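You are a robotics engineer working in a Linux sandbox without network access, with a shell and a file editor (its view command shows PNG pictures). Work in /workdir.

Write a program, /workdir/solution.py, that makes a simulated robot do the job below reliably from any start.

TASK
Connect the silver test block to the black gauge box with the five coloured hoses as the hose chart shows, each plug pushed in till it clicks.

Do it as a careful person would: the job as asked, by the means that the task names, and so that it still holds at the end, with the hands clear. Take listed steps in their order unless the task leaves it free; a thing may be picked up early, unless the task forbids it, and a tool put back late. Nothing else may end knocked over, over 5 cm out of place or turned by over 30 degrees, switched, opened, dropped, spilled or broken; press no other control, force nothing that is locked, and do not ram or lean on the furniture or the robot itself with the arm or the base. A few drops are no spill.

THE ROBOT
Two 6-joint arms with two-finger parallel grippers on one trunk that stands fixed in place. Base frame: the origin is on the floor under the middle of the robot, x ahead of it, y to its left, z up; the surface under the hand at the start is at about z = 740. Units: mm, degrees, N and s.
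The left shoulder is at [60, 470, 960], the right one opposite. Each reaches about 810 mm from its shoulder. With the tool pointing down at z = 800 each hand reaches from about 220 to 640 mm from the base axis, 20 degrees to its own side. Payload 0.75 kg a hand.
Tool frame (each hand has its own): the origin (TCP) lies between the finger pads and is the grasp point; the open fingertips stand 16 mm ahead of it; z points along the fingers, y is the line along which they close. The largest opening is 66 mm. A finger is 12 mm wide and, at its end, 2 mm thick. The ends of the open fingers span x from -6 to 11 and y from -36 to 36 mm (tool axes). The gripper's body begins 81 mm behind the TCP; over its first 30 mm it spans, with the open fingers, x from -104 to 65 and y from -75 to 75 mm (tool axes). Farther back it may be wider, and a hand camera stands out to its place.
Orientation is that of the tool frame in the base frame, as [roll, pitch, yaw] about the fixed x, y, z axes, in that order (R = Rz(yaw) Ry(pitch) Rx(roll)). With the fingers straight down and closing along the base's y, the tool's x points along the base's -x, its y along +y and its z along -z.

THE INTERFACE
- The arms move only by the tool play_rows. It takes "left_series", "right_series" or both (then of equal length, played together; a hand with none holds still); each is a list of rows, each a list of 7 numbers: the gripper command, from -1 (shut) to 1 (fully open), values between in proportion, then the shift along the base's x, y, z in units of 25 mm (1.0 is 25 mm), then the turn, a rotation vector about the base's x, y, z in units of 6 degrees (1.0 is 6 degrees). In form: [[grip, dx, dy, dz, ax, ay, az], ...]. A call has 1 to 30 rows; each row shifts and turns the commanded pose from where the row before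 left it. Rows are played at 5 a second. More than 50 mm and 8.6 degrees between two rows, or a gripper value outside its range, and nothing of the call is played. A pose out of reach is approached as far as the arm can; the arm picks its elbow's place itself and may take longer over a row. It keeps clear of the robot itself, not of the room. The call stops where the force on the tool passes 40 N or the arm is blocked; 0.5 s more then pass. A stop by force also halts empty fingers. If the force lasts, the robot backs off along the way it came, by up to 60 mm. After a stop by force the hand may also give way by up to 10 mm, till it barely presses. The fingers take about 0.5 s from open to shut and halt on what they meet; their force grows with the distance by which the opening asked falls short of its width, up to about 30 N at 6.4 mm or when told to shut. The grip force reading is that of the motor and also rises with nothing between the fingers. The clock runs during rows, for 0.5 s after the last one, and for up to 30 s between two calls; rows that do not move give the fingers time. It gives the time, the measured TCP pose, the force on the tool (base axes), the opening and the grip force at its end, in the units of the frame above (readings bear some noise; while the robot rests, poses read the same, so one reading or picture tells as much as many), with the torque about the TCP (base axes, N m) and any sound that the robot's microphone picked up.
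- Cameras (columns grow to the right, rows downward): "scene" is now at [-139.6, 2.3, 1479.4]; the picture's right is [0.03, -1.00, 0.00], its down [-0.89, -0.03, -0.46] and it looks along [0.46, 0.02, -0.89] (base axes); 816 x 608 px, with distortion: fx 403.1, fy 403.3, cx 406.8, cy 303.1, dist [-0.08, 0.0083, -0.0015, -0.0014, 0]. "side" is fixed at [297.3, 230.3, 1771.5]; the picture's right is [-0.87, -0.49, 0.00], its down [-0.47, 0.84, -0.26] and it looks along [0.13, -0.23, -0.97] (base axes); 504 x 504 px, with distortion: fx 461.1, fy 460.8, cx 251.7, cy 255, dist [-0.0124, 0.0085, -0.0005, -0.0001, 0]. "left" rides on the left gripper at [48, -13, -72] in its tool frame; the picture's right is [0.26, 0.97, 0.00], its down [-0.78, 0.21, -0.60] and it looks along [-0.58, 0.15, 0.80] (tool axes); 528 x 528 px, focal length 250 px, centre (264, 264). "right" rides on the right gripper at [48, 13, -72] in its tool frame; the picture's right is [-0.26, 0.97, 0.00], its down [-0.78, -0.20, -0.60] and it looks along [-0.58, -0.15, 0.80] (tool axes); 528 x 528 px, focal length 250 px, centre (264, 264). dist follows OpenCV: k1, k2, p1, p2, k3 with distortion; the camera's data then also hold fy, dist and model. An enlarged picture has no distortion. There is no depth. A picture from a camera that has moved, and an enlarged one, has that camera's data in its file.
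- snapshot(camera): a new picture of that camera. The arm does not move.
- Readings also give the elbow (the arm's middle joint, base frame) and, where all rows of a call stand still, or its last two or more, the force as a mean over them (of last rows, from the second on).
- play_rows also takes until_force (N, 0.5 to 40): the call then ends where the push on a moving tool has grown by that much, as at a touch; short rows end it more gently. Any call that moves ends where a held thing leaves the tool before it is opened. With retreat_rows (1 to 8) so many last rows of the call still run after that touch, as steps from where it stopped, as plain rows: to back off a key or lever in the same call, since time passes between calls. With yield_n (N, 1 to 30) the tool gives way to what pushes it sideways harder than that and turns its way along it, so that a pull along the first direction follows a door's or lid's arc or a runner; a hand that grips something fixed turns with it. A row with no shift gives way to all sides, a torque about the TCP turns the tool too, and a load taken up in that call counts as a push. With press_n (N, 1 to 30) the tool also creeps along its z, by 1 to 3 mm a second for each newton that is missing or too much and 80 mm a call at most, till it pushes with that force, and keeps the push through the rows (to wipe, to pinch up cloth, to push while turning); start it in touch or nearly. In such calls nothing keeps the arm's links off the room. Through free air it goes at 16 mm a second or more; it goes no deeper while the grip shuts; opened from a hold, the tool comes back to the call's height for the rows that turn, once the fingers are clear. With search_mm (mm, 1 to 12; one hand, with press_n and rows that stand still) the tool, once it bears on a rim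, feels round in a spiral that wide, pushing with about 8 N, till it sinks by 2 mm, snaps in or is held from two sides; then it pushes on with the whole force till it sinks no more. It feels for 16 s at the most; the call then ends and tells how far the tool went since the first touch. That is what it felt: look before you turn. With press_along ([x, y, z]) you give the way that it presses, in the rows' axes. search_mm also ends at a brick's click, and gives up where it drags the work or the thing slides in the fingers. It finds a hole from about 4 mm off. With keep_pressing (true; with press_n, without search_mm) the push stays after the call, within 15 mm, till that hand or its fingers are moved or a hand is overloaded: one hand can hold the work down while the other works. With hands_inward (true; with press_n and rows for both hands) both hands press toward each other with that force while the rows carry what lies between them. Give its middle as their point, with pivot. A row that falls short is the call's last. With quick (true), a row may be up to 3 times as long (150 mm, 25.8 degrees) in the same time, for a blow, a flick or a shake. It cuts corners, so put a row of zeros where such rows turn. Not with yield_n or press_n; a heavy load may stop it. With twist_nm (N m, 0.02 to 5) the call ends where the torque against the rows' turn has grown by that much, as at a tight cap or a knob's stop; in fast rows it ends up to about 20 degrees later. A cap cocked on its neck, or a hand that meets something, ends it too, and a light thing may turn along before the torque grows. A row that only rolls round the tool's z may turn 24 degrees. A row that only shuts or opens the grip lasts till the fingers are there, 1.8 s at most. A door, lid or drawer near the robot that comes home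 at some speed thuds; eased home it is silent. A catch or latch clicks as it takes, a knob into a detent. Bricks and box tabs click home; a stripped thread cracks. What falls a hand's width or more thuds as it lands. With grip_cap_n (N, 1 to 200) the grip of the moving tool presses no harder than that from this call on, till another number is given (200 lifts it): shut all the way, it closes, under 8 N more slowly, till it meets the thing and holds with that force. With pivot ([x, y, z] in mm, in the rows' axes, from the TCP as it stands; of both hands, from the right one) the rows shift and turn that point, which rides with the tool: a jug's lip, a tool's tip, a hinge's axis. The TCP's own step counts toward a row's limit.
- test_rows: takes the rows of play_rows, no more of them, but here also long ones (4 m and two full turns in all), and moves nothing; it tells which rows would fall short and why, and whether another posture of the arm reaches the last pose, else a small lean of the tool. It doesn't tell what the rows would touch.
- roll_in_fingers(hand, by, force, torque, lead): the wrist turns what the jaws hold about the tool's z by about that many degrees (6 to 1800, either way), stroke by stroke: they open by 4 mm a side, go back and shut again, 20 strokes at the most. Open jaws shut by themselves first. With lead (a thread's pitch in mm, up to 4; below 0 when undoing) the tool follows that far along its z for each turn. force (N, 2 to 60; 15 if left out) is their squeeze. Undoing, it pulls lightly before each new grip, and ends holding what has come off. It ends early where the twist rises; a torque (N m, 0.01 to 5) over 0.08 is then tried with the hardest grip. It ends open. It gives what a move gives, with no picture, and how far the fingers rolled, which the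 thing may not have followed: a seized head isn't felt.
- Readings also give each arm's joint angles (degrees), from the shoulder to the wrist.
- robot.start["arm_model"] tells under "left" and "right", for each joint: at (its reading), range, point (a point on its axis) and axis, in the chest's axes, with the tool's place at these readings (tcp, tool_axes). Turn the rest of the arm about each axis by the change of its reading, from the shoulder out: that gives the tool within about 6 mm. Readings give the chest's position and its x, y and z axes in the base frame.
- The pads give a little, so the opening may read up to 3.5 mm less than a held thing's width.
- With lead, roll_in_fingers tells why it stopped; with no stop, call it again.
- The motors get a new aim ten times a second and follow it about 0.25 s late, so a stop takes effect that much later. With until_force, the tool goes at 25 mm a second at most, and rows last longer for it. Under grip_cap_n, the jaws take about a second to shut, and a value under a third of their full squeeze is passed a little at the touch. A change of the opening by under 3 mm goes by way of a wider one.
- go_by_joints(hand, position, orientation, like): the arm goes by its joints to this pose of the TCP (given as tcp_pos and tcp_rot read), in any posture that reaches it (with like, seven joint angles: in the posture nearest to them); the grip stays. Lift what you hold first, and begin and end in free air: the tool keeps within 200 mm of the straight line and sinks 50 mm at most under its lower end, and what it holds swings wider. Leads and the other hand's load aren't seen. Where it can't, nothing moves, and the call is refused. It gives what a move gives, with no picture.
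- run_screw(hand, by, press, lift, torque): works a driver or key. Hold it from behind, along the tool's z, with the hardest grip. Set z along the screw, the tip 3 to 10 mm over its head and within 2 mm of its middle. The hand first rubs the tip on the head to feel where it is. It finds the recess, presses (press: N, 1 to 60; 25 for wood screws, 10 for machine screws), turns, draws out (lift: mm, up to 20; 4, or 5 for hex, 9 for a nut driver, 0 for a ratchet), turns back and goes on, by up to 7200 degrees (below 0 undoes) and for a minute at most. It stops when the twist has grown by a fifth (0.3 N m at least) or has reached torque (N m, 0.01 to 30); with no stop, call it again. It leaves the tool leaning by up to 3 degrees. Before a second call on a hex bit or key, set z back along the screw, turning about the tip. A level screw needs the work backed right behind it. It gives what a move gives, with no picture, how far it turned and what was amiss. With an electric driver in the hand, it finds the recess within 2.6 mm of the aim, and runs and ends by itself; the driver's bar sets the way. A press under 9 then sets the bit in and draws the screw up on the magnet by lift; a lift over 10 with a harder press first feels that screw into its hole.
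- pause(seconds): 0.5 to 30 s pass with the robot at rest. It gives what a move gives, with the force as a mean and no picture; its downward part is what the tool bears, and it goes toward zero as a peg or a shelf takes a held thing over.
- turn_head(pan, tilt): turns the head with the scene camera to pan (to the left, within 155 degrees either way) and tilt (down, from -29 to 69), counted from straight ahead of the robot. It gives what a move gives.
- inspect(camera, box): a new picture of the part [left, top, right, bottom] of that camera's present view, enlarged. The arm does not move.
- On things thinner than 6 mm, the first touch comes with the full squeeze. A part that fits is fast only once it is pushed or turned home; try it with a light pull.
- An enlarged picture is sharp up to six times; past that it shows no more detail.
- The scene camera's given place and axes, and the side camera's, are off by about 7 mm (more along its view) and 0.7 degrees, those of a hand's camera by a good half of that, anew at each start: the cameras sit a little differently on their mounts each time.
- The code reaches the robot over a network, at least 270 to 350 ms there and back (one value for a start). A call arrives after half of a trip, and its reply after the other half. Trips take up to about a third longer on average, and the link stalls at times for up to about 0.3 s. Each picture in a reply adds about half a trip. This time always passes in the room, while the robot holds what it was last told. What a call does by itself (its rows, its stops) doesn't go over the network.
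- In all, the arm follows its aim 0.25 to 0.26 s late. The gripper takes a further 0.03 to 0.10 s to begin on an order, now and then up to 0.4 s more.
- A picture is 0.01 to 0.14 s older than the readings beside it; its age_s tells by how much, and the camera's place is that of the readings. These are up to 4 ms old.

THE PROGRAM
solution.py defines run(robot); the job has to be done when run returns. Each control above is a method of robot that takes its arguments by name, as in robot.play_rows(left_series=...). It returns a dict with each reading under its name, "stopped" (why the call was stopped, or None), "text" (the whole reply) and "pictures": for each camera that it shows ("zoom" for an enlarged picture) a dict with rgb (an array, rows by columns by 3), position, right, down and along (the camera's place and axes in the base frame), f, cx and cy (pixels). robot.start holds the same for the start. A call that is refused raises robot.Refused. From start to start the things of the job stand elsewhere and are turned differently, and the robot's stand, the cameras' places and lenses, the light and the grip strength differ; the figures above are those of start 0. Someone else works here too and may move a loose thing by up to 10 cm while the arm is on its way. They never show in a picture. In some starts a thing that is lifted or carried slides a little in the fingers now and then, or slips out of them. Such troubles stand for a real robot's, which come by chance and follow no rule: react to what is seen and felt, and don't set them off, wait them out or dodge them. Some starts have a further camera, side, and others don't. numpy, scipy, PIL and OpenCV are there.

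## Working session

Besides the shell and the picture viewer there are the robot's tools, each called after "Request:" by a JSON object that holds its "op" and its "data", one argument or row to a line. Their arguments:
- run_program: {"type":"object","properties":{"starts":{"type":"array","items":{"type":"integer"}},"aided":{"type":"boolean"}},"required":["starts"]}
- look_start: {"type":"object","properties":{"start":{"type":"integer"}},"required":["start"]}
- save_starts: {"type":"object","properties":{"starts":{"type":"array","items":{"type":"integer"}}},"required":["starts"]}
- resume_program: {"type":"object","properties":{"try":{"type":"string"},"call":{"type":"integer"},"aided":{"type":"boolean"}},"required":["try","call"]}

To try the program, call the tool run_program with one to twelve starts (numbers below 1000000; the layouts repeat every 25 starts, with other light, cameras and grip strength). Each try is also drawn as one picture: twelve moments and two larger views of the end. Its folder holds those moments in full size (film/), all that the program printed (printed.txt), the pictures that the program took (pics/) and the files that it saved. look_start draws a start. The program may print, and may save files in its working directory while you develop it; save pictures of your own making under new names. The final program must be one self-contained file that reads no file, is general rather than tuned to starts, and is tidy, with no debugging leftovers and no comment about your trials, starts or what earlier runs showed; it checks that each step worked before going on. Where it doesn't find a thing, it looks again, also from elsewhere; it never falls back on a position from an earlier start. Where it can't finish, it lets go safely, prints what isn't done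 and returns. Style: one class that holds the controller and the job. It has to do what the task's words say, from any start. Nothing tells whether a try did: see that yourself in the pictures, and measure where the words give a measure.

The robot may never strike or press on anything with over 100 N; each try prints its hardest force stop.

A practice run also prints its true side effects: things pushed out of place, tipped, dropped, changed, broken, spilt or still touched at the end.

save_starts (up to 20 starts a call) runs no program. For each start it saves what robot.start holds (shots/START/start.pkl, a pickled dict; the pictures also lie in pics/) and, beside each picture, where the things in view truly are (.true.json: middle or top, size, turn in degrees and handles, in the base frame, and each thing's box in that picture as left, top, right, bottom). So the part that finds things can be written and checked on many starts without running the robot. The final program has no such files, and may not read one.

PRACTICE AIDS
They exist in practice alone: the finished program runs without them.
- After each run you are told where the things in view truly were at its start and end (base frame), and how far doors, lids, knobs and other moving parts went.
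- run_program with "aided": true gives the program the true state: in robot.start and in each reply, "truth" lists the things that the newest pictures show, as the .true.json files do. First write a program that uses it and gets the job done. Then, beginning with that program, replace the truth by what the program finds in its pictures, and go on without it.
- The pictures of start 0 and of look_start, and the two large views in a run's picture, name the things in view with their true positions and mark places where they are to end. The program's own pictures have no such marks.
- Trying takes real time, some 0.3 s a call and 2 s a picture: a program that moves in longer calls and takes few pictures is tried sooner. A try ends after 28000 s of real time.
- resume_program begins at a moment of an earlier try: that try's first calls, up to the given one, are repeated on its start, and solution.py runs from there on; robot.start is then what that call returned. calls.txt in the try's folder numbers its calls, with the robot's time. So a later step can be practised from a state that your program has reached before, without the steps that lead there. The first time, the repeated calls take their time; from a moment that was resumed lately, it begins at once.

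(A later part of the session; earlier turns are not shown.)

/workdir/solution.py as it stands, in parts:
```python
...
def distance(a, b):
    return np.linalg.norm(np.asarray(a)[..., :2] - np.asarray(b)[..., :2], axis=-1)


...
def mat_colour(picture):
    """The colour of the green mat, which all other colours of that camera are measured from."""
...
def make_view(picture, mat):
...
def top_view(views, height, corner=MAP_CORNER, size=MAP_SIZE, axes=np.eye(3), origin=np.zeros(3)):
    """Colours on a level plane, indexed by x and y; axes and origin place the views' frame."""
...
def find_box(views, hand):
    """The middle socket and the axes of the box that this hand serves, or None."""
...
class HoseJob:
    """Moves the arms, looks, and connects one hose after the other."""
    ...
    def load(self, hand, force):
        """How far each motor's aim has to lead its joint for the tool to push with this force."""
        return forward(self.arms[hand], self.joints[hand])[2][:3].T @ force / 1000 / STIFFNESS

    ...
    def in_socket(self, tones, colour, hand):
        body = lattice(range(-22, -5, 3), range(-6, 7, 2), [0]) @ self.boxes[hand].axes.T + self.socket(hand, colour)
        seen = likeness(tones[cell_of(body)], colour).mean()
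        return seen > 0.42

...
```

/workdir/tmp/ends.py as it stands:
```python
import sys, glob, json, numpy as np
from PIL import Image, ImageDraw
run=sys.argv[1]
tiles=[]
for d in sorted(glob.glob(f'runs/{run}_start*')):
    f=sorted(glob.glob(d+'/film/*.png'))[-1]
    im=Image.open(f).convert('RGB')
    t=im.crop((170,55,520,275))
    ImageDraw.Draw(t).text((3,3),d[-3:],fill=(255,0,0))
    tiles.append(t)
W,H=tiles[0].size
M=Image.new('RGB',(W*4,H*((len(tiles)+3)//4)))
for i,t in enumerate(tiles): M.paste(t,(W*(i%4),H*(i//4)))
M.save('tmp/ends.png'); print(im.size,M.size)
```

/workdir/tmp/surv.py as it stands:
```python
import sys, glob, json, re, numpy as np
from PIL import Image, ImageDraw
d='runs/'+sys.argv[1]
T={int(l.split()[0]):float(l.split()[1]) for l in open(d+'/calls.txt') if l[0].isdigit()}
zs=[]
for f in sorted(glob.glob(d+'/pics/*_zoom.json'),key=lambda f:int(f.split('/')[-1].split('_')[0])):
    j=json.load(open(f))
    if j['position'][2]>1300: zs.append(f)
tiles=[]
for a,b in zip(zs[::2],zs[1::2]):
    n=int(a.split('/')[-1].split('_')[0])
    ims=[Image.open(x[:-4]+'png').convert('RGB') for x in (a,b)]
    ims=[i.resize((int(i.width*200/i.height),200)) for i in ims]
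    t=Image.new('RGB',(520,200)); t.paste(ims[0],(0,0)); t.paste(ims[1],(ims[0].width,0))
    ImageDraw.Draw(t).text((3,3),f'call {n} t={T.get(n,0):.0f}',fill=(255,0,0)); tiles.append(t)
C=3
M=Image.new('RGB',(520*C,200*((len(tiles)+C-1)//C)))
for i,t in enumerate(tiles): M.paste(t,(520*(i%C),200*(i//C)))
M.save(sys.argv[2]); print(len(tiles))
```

View /workdir/tmp/ends.png

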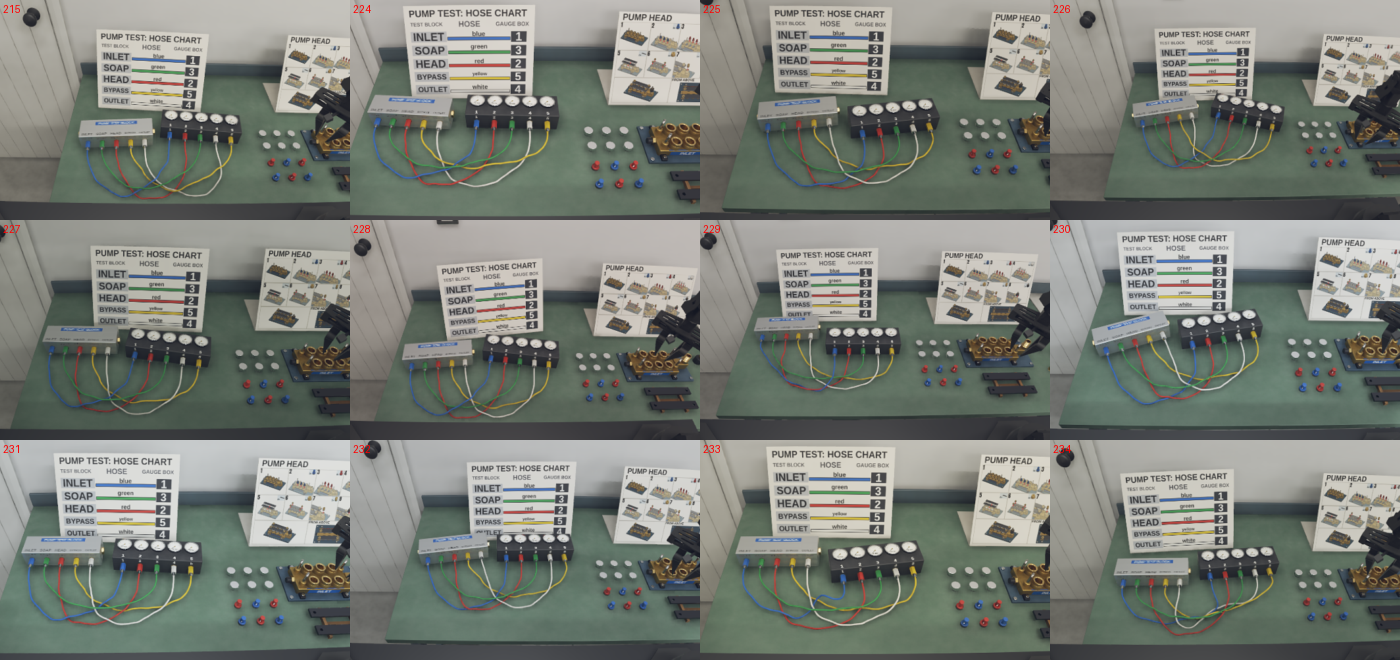

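Request:
{"op": "run_program", "data": {
  "starts": [235,236,237,238,239,240,241,242,243,244,245,246],
  "aided": false
}}

```text
start 235: the program ran to its end; ended at 763 s after 515 calls; force stops 0; side effects: none; picture: runs/056_start235/film.png
truly, at the start (base frame, mm): blue test hose middle [370.0, 48.0, 743.0]; blue test plug middle [368.0, 322.0, 749.0], turned 10.0 degrees; blue test plug middle [370.0, -226.0, 749.0], turned 1.0 degrees; green test hose middle [245.0, -77.0, 745.0]; green test plug middle [282.0, 194.0, 747.0], turned 170.0 degrees; green test plug middle [249.0, -349.0, 747.0], turned 7.0 degrees; red test hose middle [350.0, -22.0, 743.0]; red test plug middle [339.0, 252.0, 749.0], turned 175.0 degrees; red test plug middle [364.0, -295.0, 749.0], turned 4.0 degrees; yellow test hose middle [419.0, 5.0, 743.0]; yellow test plug middle [422.0, 279.0, 749.0], turned 0.0 degrees; yellow test plug middle [416.0, -269.0, 749.0], turned 5.0 degrees; white test hose middle [243.0, 14.0, 744.0]; white test plug middle [225.0, 279.0, 747.0], turned 167.0 degrees; white test plug middle [258.0, -251.0, 747.0], turned -15.0 degrees; black gauge box middle [525.0, -141.0, 776.0], turned -97.0 degrees
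truly, at the end (base frame, mm): blue test hose middle [349.0, 140.0, 759.0]; blue test plug middle [463.0, 288.0, 776.0], turned 85.0 degrees; blue test plug middle [482.0, -25.0, 776.0], turned -97.0 degrees; green test hose middle [357.0, 56.0, 757.0]; green test plug middle [458.0, 238.0, 776.0], turned 86.0 degrees; green test plug middle [469.0, -134.0, 776.0], turned 84.0 degrees; red test hose middle [334.0, 61.0, 755.0]; red test plug middle [456.0, 188.0, 776.0], turned 47.0 degrees; red test plug middle [475.0, -80.0, 776.0], turned 158.0 degrees; yellow test hose middle [347.0, -47.0, 754.0]; yellow test plug middle [452.0, 138.0, 776.0], turned 0.0 degrees; yellow test plug middle [455.0, -243.0, 776.0], turned -141.0 degrees; white test hose middle [324.0, -45.0, 758.0]; white test plug middle [448.0, 88.0, 776.0], turned -95.0 degrees; white test plug middle [461.0, -189.0, 776.0], turned -99.0 degrees; red check valve middle [310.0, -434.0, 755.0], turned 170.0 degrees
All five hoses are connected.

start 236: the program ran to its end; ended at 613 s after 399 calls; force stops 0; side effects: none; picture: runs/056_start236/film.png
truly, at the start (base frame, mm): blue test hose middle [351.0, 34.0, 745.0]; blue test plug middle [401.0, 302.0, 747.0], turned -2.0 degrees; blue test plug middle [283.0, -232.0, 748.0], turned 167.0 degrees; green test hose middle [268.0, 135.0, 743.0]; green test plug middle [263.0, 409.0, 749.0], turned 155.0 degrees; green test plug middle [273.0, -139.0, 749.0], turned 2.0 degrees; red test hose middle [399.0, 142.0, 745.0]; red test plug middle [416.0, 415.0, 747.0], turned -3.0 degrees; red test plug middle [382.0, -131.0, 748.0], turned -180.0 degrees; yellow test hose middle [449.0, 49.0, 743.0]; yellow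 test plug middle [485.0, 321.0, 749.0], turned -7.0 degrees; yellow test plug middle [413.0, -223.0, 749.0], turned -2.0 degrees; white test hose middle [329.0, 116.0, 744.0]; white test plug middle [346.0, 390.0, 749.0], turned -1.0 degrees; white test plug middle [311.0, -157.0, 749.0], turned -74.0 degrees; blue check valve middle [360.0, -277.0, 755.0], turned 90.0 degrees
truly, at the end (base frame, mm): blue test hose middle [414.0, 251.0, 760.0]; blue test plug middle [542.0, 390.0, 776.0], turned -96.0 degrees; blue test plug middle [525.0, 87.0, 776.0], turned -100.0 degrees; green test hose middle [409.0, 180.0, 762.0]; green test plug middle [534.0, 340.0, 776.0], turned 84.0 degrees; green test plug middle [508.0, -21.0, 776.0], turned -103.0 degrees; red test hose middle [408.0, 193.0, 763.0]; red test plug middle [526.0, 291.0, 776.0], turned 87.0 degrees; red test plug middle [517.0, 33.0, 776.0], turned -100.0 degrees; yellow test hose middle [398.0, 70.0, 753.0]; yellow test plug middle [518.0, 242.0, 776.0], turned 66.0 degrees; yellow test plug middle [489.0, -129.0, 776.0], turned 153.0 degrees; white test hose middle [381.0, 89.0, 756.0]; white test plug middle [509.0, 193.0, 776.0], turned 82.0 degrees; white test plug middle [498.0, -75.0, 776.0], turned 81.0 degrees; blue check valve middle [360.0, -391.0, 755.0], turned 130.0 degrees
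All five hoses are connected.

start 237: the program ran to its end; ended at 650 s after 463 calls; force stops 0; side effects: none; picture: runs/056_start237/film.png
truly, at the start (base frame, mm): blue test hose middle [363.0, 116.0, 743.0]; blue test plug middle [365.0, 390.0, 749.0], turned 0.0 degrees; blue test plug middle [361.0, -158.0, 749.0], turned 1.0 degrees; green test hose middle [242.0, 124.0, 743.0]; green test plug middle [244.0, 398.0, 749.0], turned 150.0 degrees; green test plug middle [239.0, -150.0, 749.0], turned 0.0 degrees; red test hose middle [259.0, 20.0, 743.0]; red test plug middle [264.0, 294.0, 749.0], turned 3.0 degrees; red test plug middle [254.0, -254.0, 749.0], turned 0.0 degrees; yellow test hose middle [402.0, 92.0, 743.0]; yellow test plug middle [406.0, 366.0, 749.0], turned 0.0 degrees; yellow test plug middle [398.0, -182.0, 749.0], turned 5.0 degrees; white test hose middle [295.0, 121.0, 743.0]; white test plug middle [310.0, 395.0, 749.0], turned 147.0 degrees; white test plug middle [280.0, -152.0, 749.0], turned -2.0 degrees; black gauge box middle [525.0, -42.0, 776.0], turned -107.0 degrees
truly, at the end (base frame, mm): blue test hose middle [366.0, 235.0, 758.0]; blue test plug middle [487.0, 380.0, 776.0], turned 95.0 degrees; blue test plug middle [503.0, 80.0, 776.0], turned -108.0 degrees; green test hose middle [365.0, 161.0, 762.0]; green test plug middle [495.0, 331.0, 776.0], turned 106.0 degrees; green test plug middle [471.0, -25.0, 776.0], turned -104.0 degrees; red test hose middle [361.0, 169.0, 756.0]; red test plug middle [502.0, 281.0, 776.0], turned 97.0 degrees; red test plug middle [487.0, 27.0, 776.0], turned -113.0 degrees; yellow test hose middle [361.0, 65.0, 754.0]; yellow test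 plug middle [509.0, 231.0, 776.0], turned -7.0 degrees; yellow test plug middle [439.0, -130.0, 776.0], turned 108.0 degrees; white test hose middle [355.0, 76.0, 757.0]; white test plug middle [517.0, 182.0, 776.0], turned 70.0 degrees; white test plug middle [454.0, -78.0, 776.0], turned -142.0 degrees; blue check valve middle [310.0, -391.0, 755.0], turned 130.0 degrees
All five hoses are connected.

start 238: the program ran to its end; ended at 588 s after 423 calls; force stops 0; side effects: none; picture: runs/056_start238/film.png
truly, at the start (base frame, mm): blue test hose middle [368.0, 28.0, 743.0]; blue test plug middle [370.0, 302.0, 749.0], turned 0.0 degrees; blue test plug middle [367.0, -246.0, 749.0], turned 2.0 degrees; green test hose middle [243.0, 19.0, 743.0]; green test plug middle [242.0, 293.0, 749.0], turned 171.0 degrees; green test plug middle [245.0, -255.0, 749.0], turned 1.0 degrees; red test hose middle [314.0, -34.0, 743.0]; red test plug middle [305.0, 240.0, 749.0], turned 6.0 degrees; red test plug middle [324.0, -307.0, 749.0], turned 3.0 degrees; yellow test hose middle [425.0, 18.0, 743.0]; yellow test plug middle [432.0, 292.0, 749.0], turned -1.0 degrees; yellow test plug middle [417.0, -256.0, 749.0], turned 4.0 degrees; white test hose middle [293.0, 48.0, 743.0]; white test plug middle [281.0, 321.0, 749.0], turned 155.0 degrees; white test plug middle [304.0, -226.0, 749.0], turned 3.0 degrees; silver test block middle [523.0, 179.0, 773.0], turned -80.0 degrees
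truly, at the end (base frame, mm): blue test hose middle [346.0, 109.0, 759.0]; blue test plug middle [455.0, 269.0, 776.0], turned 91.0 degrees; blue test plug middle [492.0, -39.0, 776.0], turned -102.0 degrees; green test hose middle [350.0, 37.0, 762.0]; green test plug middle [463.0, 219.0, 776.0], turned -62.0 degrees; green test plug middle [468.0, -146.0, 776.0], turned -122.0 degrees; red test hose middle [342.0, 42.0, 754.0]; red test plug middle [472.0, 170.0, 776.0], turned 38.0 degrees; red test plug middle [480.0, -93.0, 776.0], turned 113.0 degrees; yellow test hose middle [350.0, -56.0, 759.0]; yellow test plug middle [480.0, 121.0, 776.0], turned 88.0 degrees; yellow test plug middle [444.0, -253.0, 776.0], turned 122.0 degrees; white test hose middle [341.0, -54.0, 755.0]; white test plug middle [489.0, 72.0, 776.0], turned -79.0 degrees; white test plug middle [456.0, -200.0, 776.0], turned -104.0 degrees; blue check valve middle [310.0, -491.0, 755.0], turned 130.0 degrees
All five hoses are connected.

start 239: the program ran to its end; ended at 698 s after 583 calls; force stops 0; side effects: none; picture: runs/056_start239/film.png
truly, at the start (base frame, mm): blue test hose middle [344.0, 41.0, 743.0]; blue test plug middle [375.0, 311.0, 749.0], turned 2.0 degrees; blue test plug middle [367.0, -228.0, 749.0], turned -166.0 degrees; green test hose middle [227.0, 31.0, 743.0]; green test plug middle [247.0, 303.0, 749.0], turned 179.0 degrees; green test plug middle [225.0, -243.0, 749.0], turned 3.0 degrees; red test hose middle [272.0, -28.0, 745.0]; red test plug middle [188.0, 227.0, 748.0], turned -133.0 degrees; red test plug middle [304.0, -299.0, 747.0], turned 6.0 degrees; yellow test hose middle [416.0, 34.0, 743.0]; yellow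 test plug middle [418.0, 308.0, 749.0], turned 0.0 degrees; yellow test plug middle [414.0, -240.0, 749.0], turned 8.0 degrees; white test hose middle [369.0, -49.0, 745.0]; white test plug middle [335.0, 223.0, 748.0], turned -2.0 degrees; white test plug middle [403.0, -320.0, 748.0], turned -176.0 degrees; silver test block middle [539.0, 188.0, 773.0], turned -73.0 degrees
truly, at the end (base frame, mm): blue test hose middle [330.0, 124.0, 755.0]; blue test plug middle [459.0, 268.0, 776.0], turned -8.0 degrees; blue test plug middle [463.0, -12.0, 776.0], turned -98.0 degrees; green test hose middle [344.0, 44.0, 758.0]; green test plug middle [474.0, 220.0, 776.0], turned -73.0 degrees; green test plug middle [455.0, -121.0, 776.0], turned -95.0 degrees; red test hose middle [339.0, 47.0, 759.0]; red test plug middle [489.0, 173.0, 776.0], turned 106.0 degrees; red test plug middle [459.0, -67.0, 776.0], turned 85.0 degrees; yellow test hose middle [360.0, -50.0, 758.0]; yellow test plug middle [504.0, 125.0, 776.0], turned 72.0 degrees; yellow test plug middle [447.0, -231.0, 776.0], turned 94.0 degrees; white test hose middle [361.0, -28.0, 758.0]; white test plug middle [519.0, 77.0, 776.0], turned -73.0 degrees; white test plug middle [451.0, -177.0, 776.0], turned -95.0 degrees; red check valve middle [310.0, -434.0, 755.0], turned 170.0 degrees
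All five hoses are connected.

start 240: the program ran to its end; ended at 575 s after 426 calls; force stops 0; side effects: none; picture: runs/056_start240/film.png
truly, at the start (base frame, mm): blue test hose middle [374.0, -4.0, 743.0]; blue test plug middle [380.0, 270.0, 749.0], turned 0.0 degrees; blue test plug middle [368.0, -278.0, 749.0], turned 1.0 degrees; green test hose middle [231.0, -68.0, 743.0]; green test plug middle [227.0, 206.0, 749.0], turned 171.0 degrees; green test plug middle [234.0, -342.0, 749.0], turned 2.0 degrees; red test hose middle [338.0, -48.0, 743.0]; red test plug middle [343.0, 226.0, 749.0], turned 4.0 degrees; red test plug middle [333.0, -322.0, 749.0], turned 0.0 degrees; yellow test hose middle [408.0, -83.0, 743.0]; yellow test plug middle [411.0, 191.0, 749.0], turned 0.0 degrees; yellow test plug middle [405.0, -357.0, 749.0], turned 5.0 degrees; white test hose middle [282.0, -107.0, 743.0]; white test plug middle [293.0, 167.0, 749.0], turned 168.0 degrees; white test plug middle [270.0, -381.0, 749.0], turned -2.0 degrees; silver test block middle [482.0, 121.0, 773.0], turned -87.0 degrees
truly, at the end (base frame, mm): blue test hose middle [319.0, 66.0, 758.0]; blue test plug middle [424.0, 218.0, 776.0], turned 83.0 degrees; blue test plug middle [470.0, -71.0, 776.0], turned 122.0 degrees; green test hose middle [325.0, -8.0, 763.0]; green test plug middle [427.0, 168.0, 776.0], turned -125.0 degrees; green test plug middle [459.0, -181.0, 776.0], turned -95.0 degrees; red test hose middle [314.0, -21.0, 756.0]; red test plug middle [429.0, 118.0, 776.0], turned -69.0 degrees; red test plug middle [465.0, -126.0, 776.0], turned 100.0 degrees; yellow test hose middle [327.0, -109.0, 758.0]; yellow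 test plug middle [433.0, 68.0, 776.0], turned 135.0 degrees; yellow test plug middle [449.0, -290.0, 776.0], turned 85.0 degrees; white test hose middle [315.0, -125.0, 755.0]; white test plug middle [435.0, 18.0, 776.0], turned -84.0 degrees; white test plug middle [454.0, -236.0, 776.0], turned 130.0 degrees; red check valve middle [310.0, -484.0, 755.0], turned 170.0 degrees
All five hoses are connected.

start 241: the program ran to its end; ended at 575 s after 388 calls; force stops 0; side effects: none; picture: runs/056_start241/film.png
truly, at the start (base frame, mm): blue test hose middle [374.0, 67.0, 743.0]; blue test plug middle [382.0, 341.0, 749.0], turned -1.0 degrees; blue test plug middle [366.0, -207.0, 749.0], turned 0.0 degrees; green test hose middle [289.0, -11.0, 748.0]; green test plug middle [276.0, 260.0, 747.0], turned -164.0 degrees; green test plug middle [256.0, -282.0, 747.0], turned -10.0 degrees; red test hose middle [320.0, 46.0, 743.0]; red test plug middle [318.0, 320.0, 749.0], turned 169.0 degrees; red test plug middle [322.0, -228.0, 749.0], turned 1.0 degrees; yellow test hose middle [417.0, 8.0, 743.0]; yellow test plug middle [413.0, 282.0, 749.0], turned 1.0 degrees; yellow test plug middle [420.0, -266.0, 749.0], turned 7.0 degrees; white test hose middle [284.0, 63.0, 745.0]; white test plug middle [230.0, 329.0, 747.0], turned -173.0 degrees; white test plug middle [286.0, -202.0, 747.0], turned -17.0 degrees; black gauge box middle [507.0, -74.0, 776.0], turned -96.0 degrees
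truly, at the end (base frame, mm): blue test hose middle [341.0, 189.0, 756.0]; blue test plug middle [482.0, 324.0, 776.0], turned 92.0 degrees; blue test plug middle [462.0, 42.0, 776.0], turned -97.0 degrees; green test hose middle [354.0, 106.0, 757.0]; green test plug middle [492.0, 275.0, 776.0], turned 102.0 degrees; green test plug middle [450.0, -68.0, 776.0], turned 83.0 degrees; red test hose middle [346.0, 120.0, 755.0]; red test plug middle [502.0, 226.0, 776.0], turned -40.0 degrees; red test plug middle [456.0, -13.0, 776.0], turned -99.0 degrees; yellow test hose middle [362.0, 9.0, 755.0]; yellow test plug middle [512.0, 177.0, 776.0], turned -39.0 degrees; yellow test plug middle [439.0, -177.0, 776.0], turned 93.0 degrees; white test hose middle [351.0, 12.0, 759.0]; white test plug middle [521.0, 128.0, 777.0], turned 117.0 degrees; white test plug middle [445.0, -123.0, 776.0], turned 87.0 degrees; blue check valve middle [310.0, -441.0, 755.0], turned 130.0 degrees
All five hoses are connected.

start 242: the program ran to its end; ended at 736 s after 513 calls; force stops 0; side effects: none; picture: runs/056_start242/film.png
truly, at the start (base frame, mm): blue test hose middle [373.0, 87.0, 743.0]; blue test plug middle [370.0, 361.0, 749.0], turned -178.0 degrees; blue test plug middle [373.0, -187.0, 749.0], turned 1.0 degrees; green test hose middle [229.0, 93.0, 743.0]; green test plug middle [237.0, 367.0, 749.0], turned 169.0 degrees; green test plug middle [222.0, -181.0, 749.0], turned -1.0 degrees; red test hose middle [354.0, 17.0, 746.0]; red test plug middle [399.0, 282.0, 748.0], turned 158.0 degrees; red test plug middle [375.0, -255.0, 747.0], turned 8.0 degrees; yellow test hose middle [428.0, 74.0, 743.0]; yellow test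 plug middle [427.0, 348.0, 749.0], turned 1.0 degrees; yellow test plug middle [427.0, -200.0, 749.0], turned 6.0 degrees; white test hose middle [301.0, 92.0, 744.0]; white test plug middle [313.0, 366.0, 747.0], turned 179.0 degrees; white test plug middle [297.0, -182.0, 747.0], turned -1.0 degrees; blue check valve middle [310.0, -327.0, 755.0], turned 90.0 degrees
truly, at the end (base frame, mm): blue test hose middle [363.0, 170.0, 758.0]; blue test plug middle [470.0, 335.0, 776.0], turned -88.0 degrees; blue test plug middle [499.0, 23.0, 776.0], turned 105.0 degrees; green test hose middle [384.0, 91.0, 764.0]; green test plug middle [470.0, 286.0, 776.0], turned 92.0 degrees; green test plug middle [510.0, -86.0, 775.0], turned 143.0 degrees; red test hose middle [362.0, 90.0, 755.0]; red test plug middle [470.0, 236.0, 776.0], turned 90.0 degrees; red test plug middle [506.0, -32.0, 776.0], turned 96.0 degrees; yellow test hose middle [395.0, -15.0, 755.0]; yellow test plug middle [471.0, 185.0, 776.0], turned -77.0 degrees; yellow test plug middle [521.0, -195.0, 776.0], turned -149.0 degrees; white test hose middle [367.0, -12.0, 757.0]; white test plug middle [471.0, 136.0, 776.0], turned 90.0 degrees; white test plug middle [516.0, -141.0, 776.0], turned 95.0 degrees; blue check valve middle [310.0, -441.0, 755.0], turned 130.0 degrees
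All five hoses are connected.

start 243: the program ran to its end; ended at 678 s after 476 calls; force stops 0; side effects: none; picture: runs/056_start243/film.png
truly, at the start (base frame, mm): blue test hose middle [420.0, -67.0, 743.0]; blue test plug middle [426.0, 207.0, 749.0], turned 0.0 degrees; blue test plug middle [415.0, -341.0, 749.0], turned 1.0 degrees; green test hose middle [282.0, -202.0, 744.0]; green test plug middle [280.0, 71.0, 747.0], turned -179.0 degrees; green test plug middle [292.0, -472.0, 748.0], turned 15.0 degrees; red test hose middle [376.0, -136.0, 743.0]; red test plug middle [392.0, 137.0, 749.0], turned 2.0 degrees; red test plug middle [361.0, -410.0, 749.0], turned -3.0 degrees; yellow test hose middle [485.0, -81.0, 743.0]; yellow test plug middle [497.0, 193.0, 749.0], turned -2.0 degrees; yellow test plug middle [473.0, -355.0, 749.0], turned 3.0 degrees; white test hose middle [315.0, -144.0, 746.0]; white test plug middle [343.0, 127.0, 747.0], turned -1.0 degrees; white test plug middle [264.0, -412.0, 751.0], turned 169.0 degrees; red check valve middle [420.0, -477.0, 755.0], turned 150.0 degrees
truly, at the end (base frame, mm): blue test hose middle [448.0, 58.0, 758.0]; blue test plug middle [595.0, 185.0, 776.0], turned 85.0 degrees; blue test plug middle [553.0, -106.0, 776.0], turned 80.0 degrees; green test hose middle [448.0, -24.0, 760.0]; green test plug middle [591.0, 135.0, 776.0], turned 85.0 degrees; green test plug middle [533.0, -214.0, 776.0], turned 80.0 degrees; red test hose middle [434.0, -15.0, 754.0]; red test plug middle [589.0, 85.0, 776.0], turned -91.0 degrees; red test plug middle [542.0, -160.0, 776.0], turned 158.0 degrees; yellow test hose middle [439.0, -128.0, 756.0]; yellow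 test plug middle [587.0, 35.0, 776.0], turned -92.0 degrees; yellow test plug middle [513.0, -322.0, 776.0], turned 84.0 degrees; white test hose middle [422.0, -120.0, 760.0]; white test plug middle [584.0, -15.0, 776.0], turned -95.0 degrees; white test plug middle [523.0, -269.0, 776.0], turned -101.0 degrees; blue check valve middle [360.0, -478.0, 755.0], turned 90.0 degrees
All five hoses are connected.

start 244: the program ran to its end; ended at 844 s after 565 calls; force stops 0; side effects: none; picture: runs/056_start244/film.png
truly, at the start (base frame, mm): blue test hose middle [374.0, 78.0, 743.0]; blue test plug middle [378.0, 352.0, 749.0], turned 0.0 degrees; blue test plug middle [370.0, -196.0, 749.0], turned 1.0 degrees; green test hose middle [215.0, 97.0, 743.0]; green test plug middle [214.0, 371.0, 749.0], turned 171.0 degrees; green test plug middle [216.0, -177.0, 749.0], turned 1.0 degrees; red test hose middle [327.0, 54.0, 743.0]; red test plug middle [321.0, 328.0, 749.0], turned 6.0 degrees; red test plug middle [334.0, -220.0, 749.0], turned 2.0 degrees; yellow test hose middle [491.0, -64.0, 743.0]; yellow test plug middle [440.0, 205.0, 749.0], turned -170.0 degrees; yellow test plug middle [543.0, -333.0, 749.0], turned 11.0 degrees; white test hose middle [280.0, 23.0, 743.0]; white test plug middle [275.0, 297.0, 749.0], turned 172.0 degrees; white test plug middle [286.0, -251.0, 749.0], turned 2.0 degrees; black gauge box middle [524.0, -88.0, 778.0], turned -90.0 degrees
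truly, at the end (base frame, mm): blue test hose middle [353.0, 182.0, 758.0]; blue test plug middle [484.0, 329.0, 776.0], turned 84.0 degrees; blue test plug middle [468.0, 20.0, 776.0], turned -89.0 degrees; green test hose middle [366.0, 96.0, 764.0]; green test plug middle [479.0, 279.0, 776.0], turned 93.0 degrees; green test plug middle [469.0, -90.0, 776.0], turned 111.0 degrees; red test hose middle [341.0, 102.0, 753.0]; red test plug middle [474.0, 229.0, 776.0], turned 76.0 degrees; red test plug middle [468.0, -35.0, 776.0], turned -99.0 degrees; yellow test hose middle [366.0, -7.0, 761.0]; yellow test plug middle [470.0, 179.0, 776.0], turned 85.0 degrees; yellow test plug middle [471.0, -200.0, 776.0], turned 91.0 degrees; white test hose middle [339.0, -5.0, 754.0]; white test plug middle [464.0, 130.0, 776.0], turned 37.0 degrees; white test plug middle [470.0, -145.0, 776.0], turned -159.0 degrees; blue check valve middle [310.0, -441.0, 755.0], turned 130.0 degrees
All five hoses are connected.

start 245: the program ran to its end; ended at 643 s after 428 calls; force stops 0; side effects: none; picture: runs/056_start245/film.png
truly, at the start (base frame, mm): blue test hose middle [415.0, 59.0, 743.0]; blue test plug middle [421.0, 333.0, 749.0], turned 0.0 degrees; blue test plug middle [410.0, -215.0, 749.0], turned 1.0 degrees; green test hose middle [296.0, 5.0, 743.0]; green test plug middle [281.0, 279.0, 749.0], turned 174.0 degrees; green test plug middle [312.0, -268.0, 749.0], turned 4.0 degrees; red test hose middle [373.0, 94.0, 743.0]; red test plug middle [378.0, 368.0, 749.0], turned 4.0 degrees; red test plug middle [368.0, -180.0, 749.0], turned 0.0 degrees; yellow test hose middle [476.0, 9.0, 743.0]; yellow test plug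 middle [466.0, 283.0, 749.0], turned 3.0 degrees; yellow test plug middle [486.0, -265.0, 749.0], turned 8.0 degrees; white test hose middle [322.0, 79.0, 743.0]; white test plug middle [327.0, 353.0, 749.0], turned 170.0 degrees; white test plug middle [317.0, -195.0, 749.0], turned 0.0 degrees; silver test block middle [556.0, 229.0, 773.0], turned -96.0 degrees
truly, at the end (base frame, mm): blue test hose middle [420.0, 176.0, 759.0]; blue test plug middle [514.0, 333.0, 776.0], turned -95.0 degrees; blue test plug middle [575.0, 30.0, 776.0], turned -92.0 degrees; green test hose middle [435.0, 99.0, 763.0]; green test plug middle [509.0, 284.0, 776.0], turned 84.0 degrees; green test plug middle [572.0, -80.0, 776.0], turned 89.0 degrees; red test hose middle [409.0, 100.0, 754.0]; red test plug middle [504.0, 234.0, 776.0], turned 76.0 degrees; red test plug middle [573.0, -25.0, 775.0], turned -94.0 degrees; yellow test hose middle [430.0, -7.0, 754.0]; yellow test plug middle [498.0, 184.0, 776.0], turned -17.0 degrees; yellow test plug middle [569.0, -189.0, 776.0], turned 160.0 degrees; white test hose middle [403.0, -5.0, 757.0]; white test plug middle [492.0, 135.0, 776.0], turned -97.0 degrees; white test plug middle [570.0, -135.0, 776.0], turned -90.0 degrees; blue check valve middle [360.0, -441.0, 755.0], turned 130.0 degrees
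All five hoses are connected.

start 246: the program ran to its end; ended at 585 s after 413 calls; force stops 0; side effects: none; picture: runs/056_start246/film.png
truly, at the start (base frame, mm): blue test hose middle [417.0, -64.0, 743.0]; blue test plug middle [417.0, 210.0, 749.0], turned 180.0 degrees; blue test plug middle [420.0, -338.0, 749.0], turned -12.0 degrees; green test hose middle [291.0, -158.0, 743.0]; green test plug middle [316.0, 115.0, 749.0], turned 145.0 degrees; green test plug middle [265.0, -431.0, 749.0], turned -4.0 degrees; red test hose middle [354.0, -138.0, 743.0]; red test plug middle [376.0, 135.0, 749.0], turned -1.0 degrees; red test plug middle [332.0, -411.0, 749.0], turned -4.0 degrees; yellow test hose middle [445.0, -142.0, 743.0]; yellow test plug middle [488.0, 129.0, 749.0], turned -9.0 degrees; yellow test plug middle [400.0, -412.0, 749.0], turned 170.0 degrees; white test hose middle [329.0, -62.0, 743.0]; white test plug middle [337.0, 212.0, 749.0], turned 149.0 degrees; white test plug middle [321.0, -336.0, 749.0], turned -1.0 degrees; blue check valve middle [360.0, -478.0, 755.0], turned 90.0 degrees
truly, at the end (base frame, mm): blue test hose middle [402.0, 22.0, 756.0]; blue test plug middle [527.0, 186.0, 776.0], turned -82.0 degrees; blue test plug middle [528.0, -122.0, 776.0], turned -88.0 degrees; green test hose middle [423.0, -55.0, 763.0]; green test plug middle [533.0, 136.0, 776.0], turned -179.0 degrees; green test plug middle [534.0, -233.0, 776.0], turned -46.0 degrees; red test hose middle [404.0, -49.0, 753.0]; red test plug middle [538.0, 86.0, 776.0], turned -79.0 degrees; red test plug middle [531.0, -177.0, 776.0], turned -147.0 degrees; yellow test hose middle [437.0, -158.0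, 755.0]; yellow test plug middle [544.0, 37.0, 776.0], turned -84.0 degrees; yellow test plug middle [541.0, -342.0, 776.0], turned 96.0 degrees; white test hose middle [414.0, -152.0, 756.0]; white test plug middle [550.0, -13.0, 776.0], turned -83.0 degrees; white test plug middle [538.0, -287.0, 776.0], turned 101.0 degrees; blue check valve middle [360.0, -478.0, 755.0], turned 90.0 degrees
All five hoses are connected.
```

```bash
cd /workdir && python3 tmp/ends.py 056 && python3 - <<'E'
import glob,json
for d in sorted(glob.glob('/workdir/runs/05[56]_start*')):
    n=sum(json.load(open(f))['position'][2]>1300 for f in glob.glob(d+'/pics/*_zoom.json'))//2
    print(d[-3:],n,end=' | ')
E
echo; cmp solution.py runs/056_start246/solution.py && cmp solution.py runs/055_start224/solution.py && echo same; grep -n "open(\|truth\|import " solution.py; python3 tmp/surv.py 055_start229 tmp/s229.png
```

```text
(640, 400) (1400, 660)
215 8 | 224 10 | 225 6 | 226 7 | 227 6 | 228 8 | 229 14 | 230 6 | 231 8 | 232 9 | 233 8 | 234 7 | 235 9 | 236 7 | 237 7 | 238 6 | 239 7 | 240 7 | 241 6 | 242 9 | 243 9 | 244 9 | 245 8 | 246 7 | 
same
7:from collections import Counter
8:from itertools import permutations
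9:from types import SimpleNamespace
11:import cv2
12:import numpy as np
13:from scipy import ndimage, sparse
14:from scipy.sparse.csgraph import dijkstra
15:from scipy.spatial.distance import cdist
16:from scipy.spatial.transform import Rotation
14
```

View /workdir/tmp/ends.png

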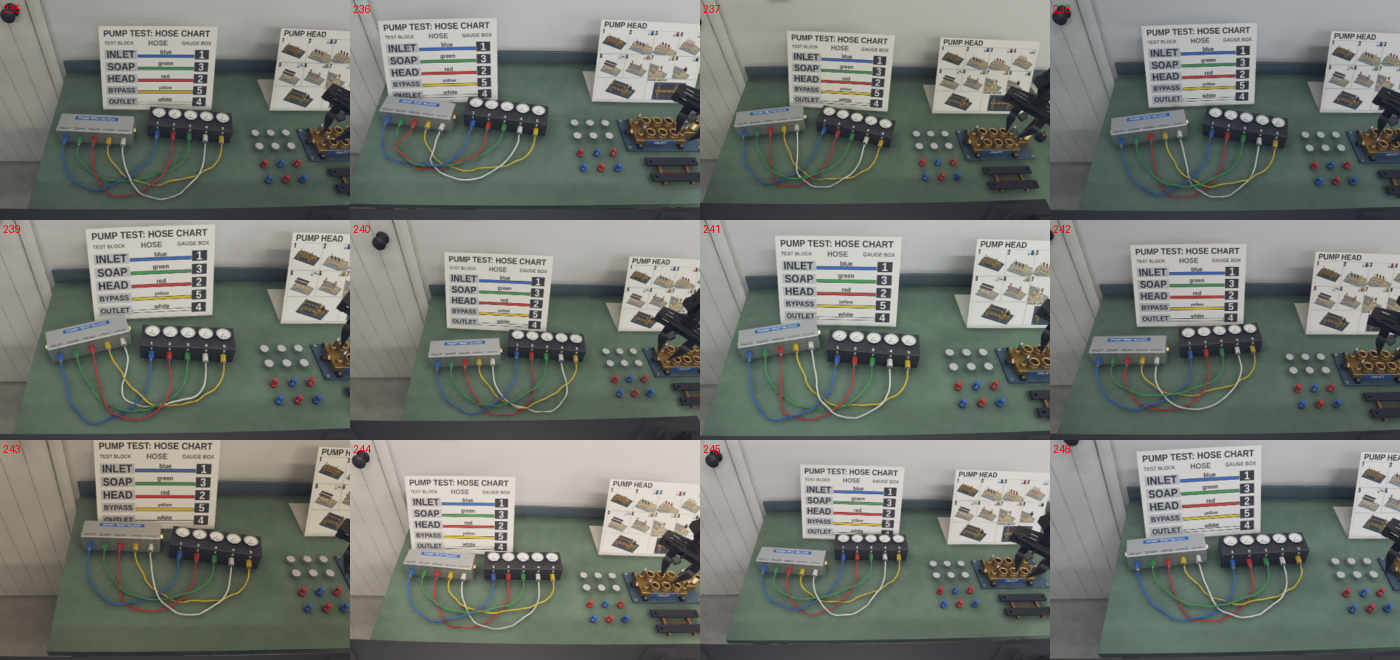

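View /workdir/tmp/s229.png

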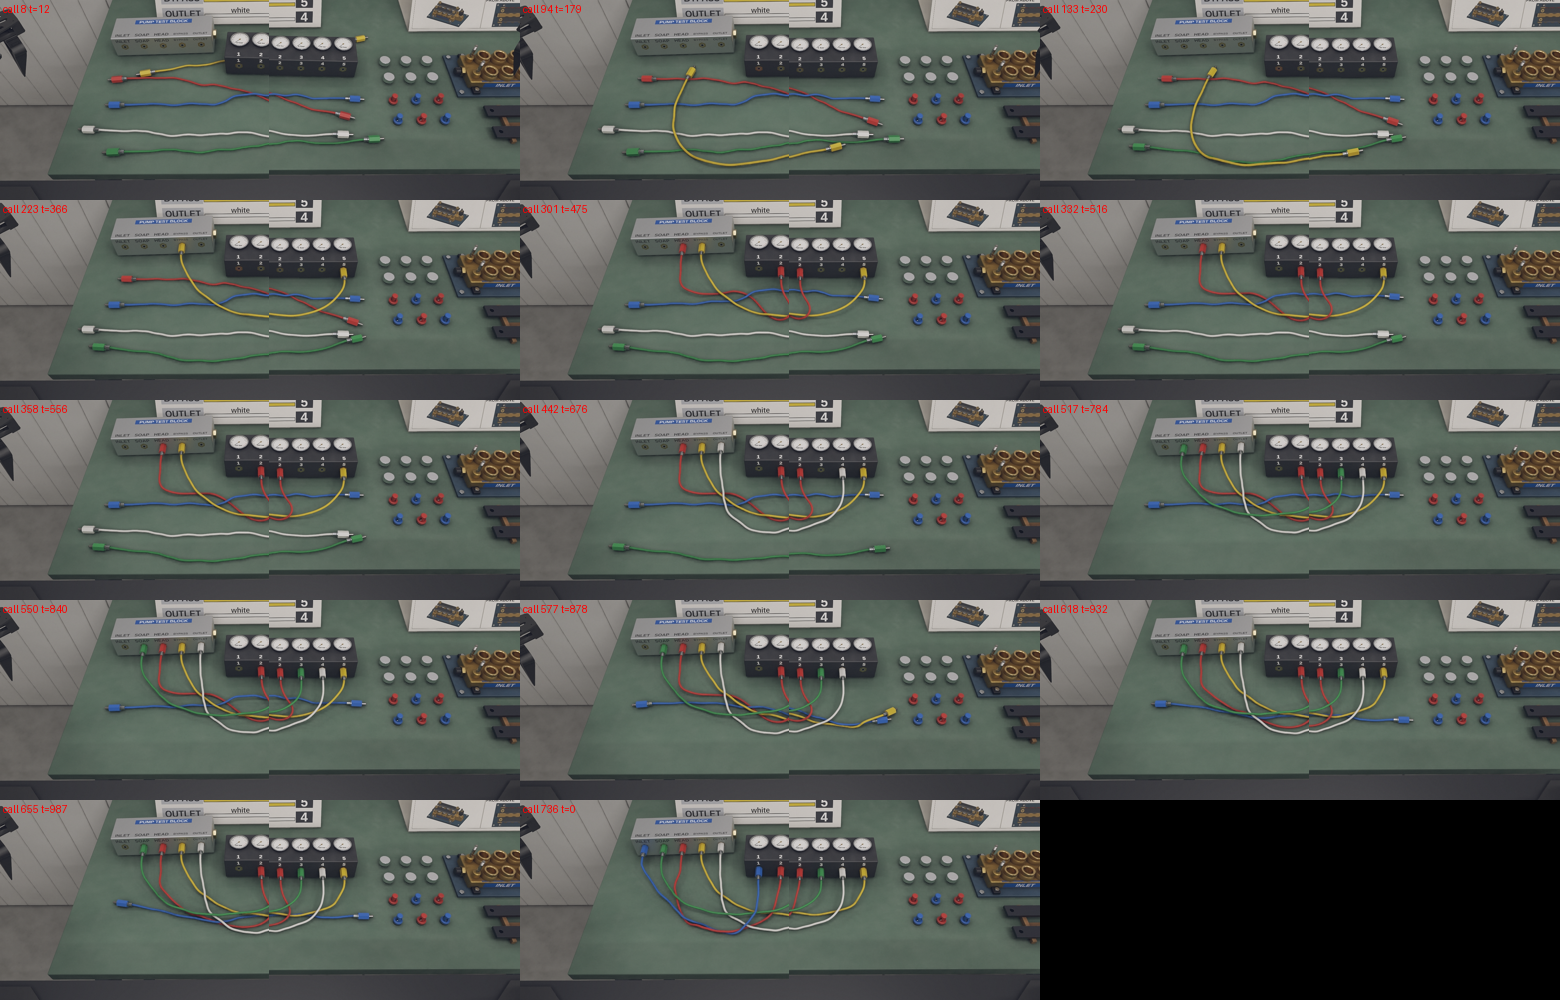

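Request:
{"op": "run_program", "data": {
  "starts": [247,248],
  "aided": false
}}

```text
start 247: the program ran to its end; ended at 688 s after 467 calls; force stops 0; side effects: none; picture: runs/057_start247/film.png
truly, at the start (base frame, mm): blue test hose middle [367.0, 42.0, 747.0]; blue test plug middle [374.0, 313.0, 747.0], turned 172.0 degrees; blue test plug middle [404.0, -226.0, 748.0], turned 9.0 degrees; green test hose middle [237.0, -115.0, 743.0]; green test plug middle [243.0, 159.0, 749.0], turned 169.0 degrees; green test plug middle [230.0, -389.0, 749.0], turned -1.0 degrees; red test hose middle [389.0, 13.0, 746.0]; red test plug middle [329.0, 278.0, 747.0], turned 3.0 degrees; red test plug middle [457.0, -250.0, 748.0], turned -173.0 degrees; yellow test hose middle [380.0, -16.0, 745.0]; yellow test plug middle [385.0, 258.0, 747.0], turned 0.0 degrees; yellow test plug middle [383.0, -290.0, 748.0], turned -176.0 degrees; white test hose middle [262.0, -5.0, 743.0]; white test plug middle [274.0, 269.0, 749.0], turned 168.0 degrees; white test plug middle [250.0, -279.0, 749.0], turned -2.0 degrees; black gauge box middle [559.0, -139.0, 776.0], turned -90.0 degrees
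truly, at the end (base frame, mm): blue test hose middle [400.0, 138.0, 757.0]; blue test plug middle [536.0, 284.0, 776.0], turned 78.0 degrees; blue test plug middle [502.0, -28.0, 776.0], turned 89.0 degrees; green test hose middle [410.0, 58.0, 766.0]; green test plug middle [526.0, 235.0, 776.0], turned 126.0 degrees; green test plug middle [502.0, -139.0, 776.0], turned -154.0 degrees; red test hose middle [381.0, 66.0, 755.0]; red test plug middle [515.0, 186.0, 776.0], turned -101.0 degrees; red test plug middle [501.0, -83.0, 776.0], turned -93.0 degrees; yellow test hose middle [402.0, -52.0, 758.0]; yellow test plug middle [504.0, 137.0, 776.0], turned -99.0 degrees; yellow test plug middle [501.0, -248.0, 776.0], turned -92.0 degrees; white test hose middle [371.0, -44.0, 756.0]; white test plug middle [494.0, 88.0, 776.0], turned 65.0 degrees; white test plug middle [501.0, -193.0, 776.0], turned 141.0 degrees; red check valve middle [310.0, -434.0, 755.0], turned 170.0 degrees
All five hoses are connected.

start 248: the program ran to its end; ended at 552 s after 395 calls; force stops 0; side effects: none; picture: runs/057_start248/film.png
truly, at the start (base frame, mm): blue test hose middle [423.0, -66.0, 743.0]; blue test plug middle [425.0, 208.0, 749.0], turned 0.0 degrees; blue test plug middle [422.0, -340.0, 749.0], turned 2.0 degrees; green test hose middle [336.0, -162.0, 743.0]; green test plug middle [356.0, 111.0, 749.0], turned 166.0 degrees; green test plug middle [316.0, -435.0, 749.0], turned -3.0 degrees; red test hose middle [384.0, -75.0, 743.0]; red test plug middle [386.0, 199.0, 749.0], turned 4.0 degrees; red test plug middle [382.0, -349.0, 749.0], turned 0.0 degrees; yellow test hose middle [483.0, -93.0, 743.0]; yellow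 test plug middle [492.0, 180.0, 749.0], turned -1.0 degrees; yellow test plug middle [474.0, -367.0, 749.0], turned 4.0 degrees; white test hose middle [273.0, -119.0, 743.0]; white test plug middle [270.0, 155.0, 749.0], turned 171.0 degrees; white test plug middle [277.0, -393.0, 749.0], turned 2.0 degrees; silver test block middle [572.0, 69.0, 773.0], turned -84.0 degrees
truly, at the end (base frame, mm): blue test hose middle [399.0, 24.0, 758.0]; blue test plug middle [510.0, 164.0, 776.0], turned 45.0 degrees; blue test plug middle [549.0, -121.0, 776.0], turned -103.0 degrees; green test hose middle [399.0, -54.0, 760.0]; green test plug middle [515.0, 114.0, 776.0], turned 60.0 degrees; green test plug middle [523.0, -228.0, 776.0], turned 112.0 degrees; red test hose middle [393.0, -51.0, 753.0]; red test plug middle [520.0, 64.0, 776.0], turned -79.0 degrees; red test plug middle [536.0, -175.0, 776.0], turned 111.0 degrees; yellow test hose middle [393.0, -149.0, 756.0]; yellow test plug middle [524.0, 14.0, 776.0], turned -80.0 degrees; yellow test plug middle [498.0, -334.0, 776.0], turned 83.0 degrees; white test hose middle [386.0, -141.0, 759.0]; white test plug middle [530.0, -35.0, 776.0], turned -86.0 degrees; white test plug middle [511.0, -281.0, 776.0], turned 92.0 degrees; blue check valve middle [360.0, -478.0, 755.0], turned 90.0 degrees
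All five hoses are connected.
```

```bash
cd /workdir && python3 tmp/ends.py 057 && cat > tmp/pops.py <<'E'
import glob, json, numpy as np, importlib.util
from PIL import Image
spec=importlib.util.spec_from_file_location('S','solution.py'); S=importlib.util.module_from_spec(spec); spec.loader.exec_module(S)
for d in sorted(glob.glob('runs/05[567]_start*')):
    fs={int(f.split('/')[-1].split('_')[0]):f for f in glob.glob(d+'/pics/*_zoom.json')}
    def P(n):
        j=json.load(open(fs[n])); j['rgb']=np.array(Image.open(fs[n][:-4]+'png').convert('RGB')); return j
    zs=[n for n in sorted(fs) if json.load(open(fs[n]))['position'][2]>1300]
    mat=S.mat_colour(P(zs[1])); job=S.HoseJob.__new__(S.HoseJob); last=set(); counts=[]; lost=[]; pos=[]
    for a,b in zip(zs[::2],zs[1::2]):
        views=[S.make_view(P(n),mat) for n in (a,b)]
        job.boxes={h:S.find_box(views,h) for h in S.HANDS}; tones=S.top_view(views,S.SOCKET_Z)
        pos.append([job.boxes[h].pos for h in S.HANDS])
        now={(c,h) for c in S.COLOURS for h in S.HANDS if job.in_socket(tones,c,h)}
        lost+=list(last-now); counts.append(len(now)); last=now
    print(d[-3:],counts,lost or '', 'box shift',S.distance(np.array(pos[0]),np.array(pos[-1])).round(),flush=True)
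E
python3 tmp/pops.py; cmp solution.py runs/057_start248/solution.py && echo same
```

```text
(640, 400) (1400, 220)
215 [0, 2, 4, 6, 6, 8, 8, 10]  box shift [1. 3.]
224 [0, 0, 2, 2, 4, 4, 6, 7, 8, 10]  box shift [1. 3.]
225 [0, 2, 4, 6, 8, 10]  box shift [0. 2.]
226 [0, 2, 4, 6, 8, 9, 10]  box shift [1. 2.]
227 [0, 2, 4, 6, 8, 10]  box shift [0. 3.]
228 [0, 2, 4, 6, 8, 8, 8, 10]  box shift [0. 1.]
229 [0, 0, 0, 2, 4, 4, 4, 6, 8, 8, 7, 8, 8, 10] [('yellow', 'right')] box shift [1. 6.]
230 [0, 2, 4, 6, 8, 10]  box shift [0. 1.]
231 [0, 0, 2, 4, 6, 8, 8, 10]  box shift [0. 1.]
232 [0, 0, 0, 0, 2, 4, 6, 8, 10]  box shift [1. 2.]
233 [0, 0, 2, 4, 5, 6, 8, 10]  box shift [0. 6.]
234 [0, 2, 4, 6, 8, 8, 10]  box shift [0. 0.]
235 [0, 2, 2, 4, 6, 6, 6, 8, 10]  box shift [0. 3.]
236 [0, 0, 2, 4, 6, 8, 10]  box shift [2. 1.]
237 [0, 2, 3, 4, 6, 8, 10]  box shift [0. 2.]
238 [0, 2, 4, 6, 8, 10]  box shift [1. 2.]
239 [0, 2, 4, 6, 6, 8, 10]  box shift [0. 3.]
240 [0, 2, 4, 6, 6, 8, 10]  box shift [1. 3.]
241 [0, 2, 4, 6, 8, 10]  box shift [1. 2.]
242 [0, 2, 4, 5, 6, 8, 8, 8, 10]  box shift [0. 1.]
243 [0, 0, 0, 1, 2, 4, 6, 8, 10]  box shift [0. 3.]
244 [0, 0, 2, 2, 4, 6, 8, 8, 10]  box shift [0. 2.]
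245 [0, 2, 4, 5, 5, 7, 8, 10]  box shift [0. 2.]
246 [0, 2, 4, 4, 6, 8, 10]  box shift [1. 1.]
247 [0, 0, 0, 2, 4, 6, 8, 10]  box shift [1. 3.]
248 [0, 2, 4, 6, 8, 10]  box shift [0. 0.]
same
```

View /workdir/tmp/ends.png

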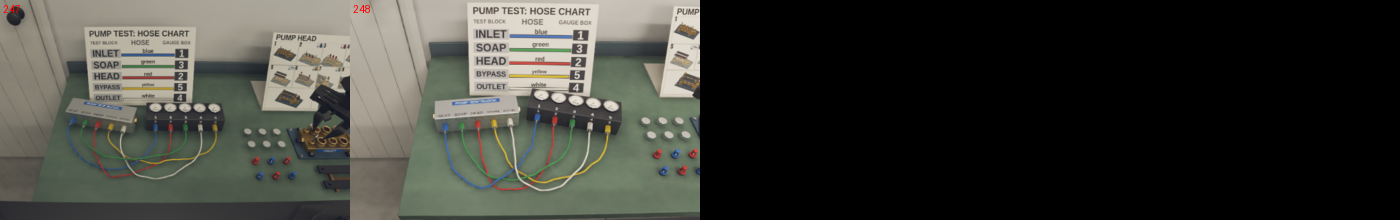

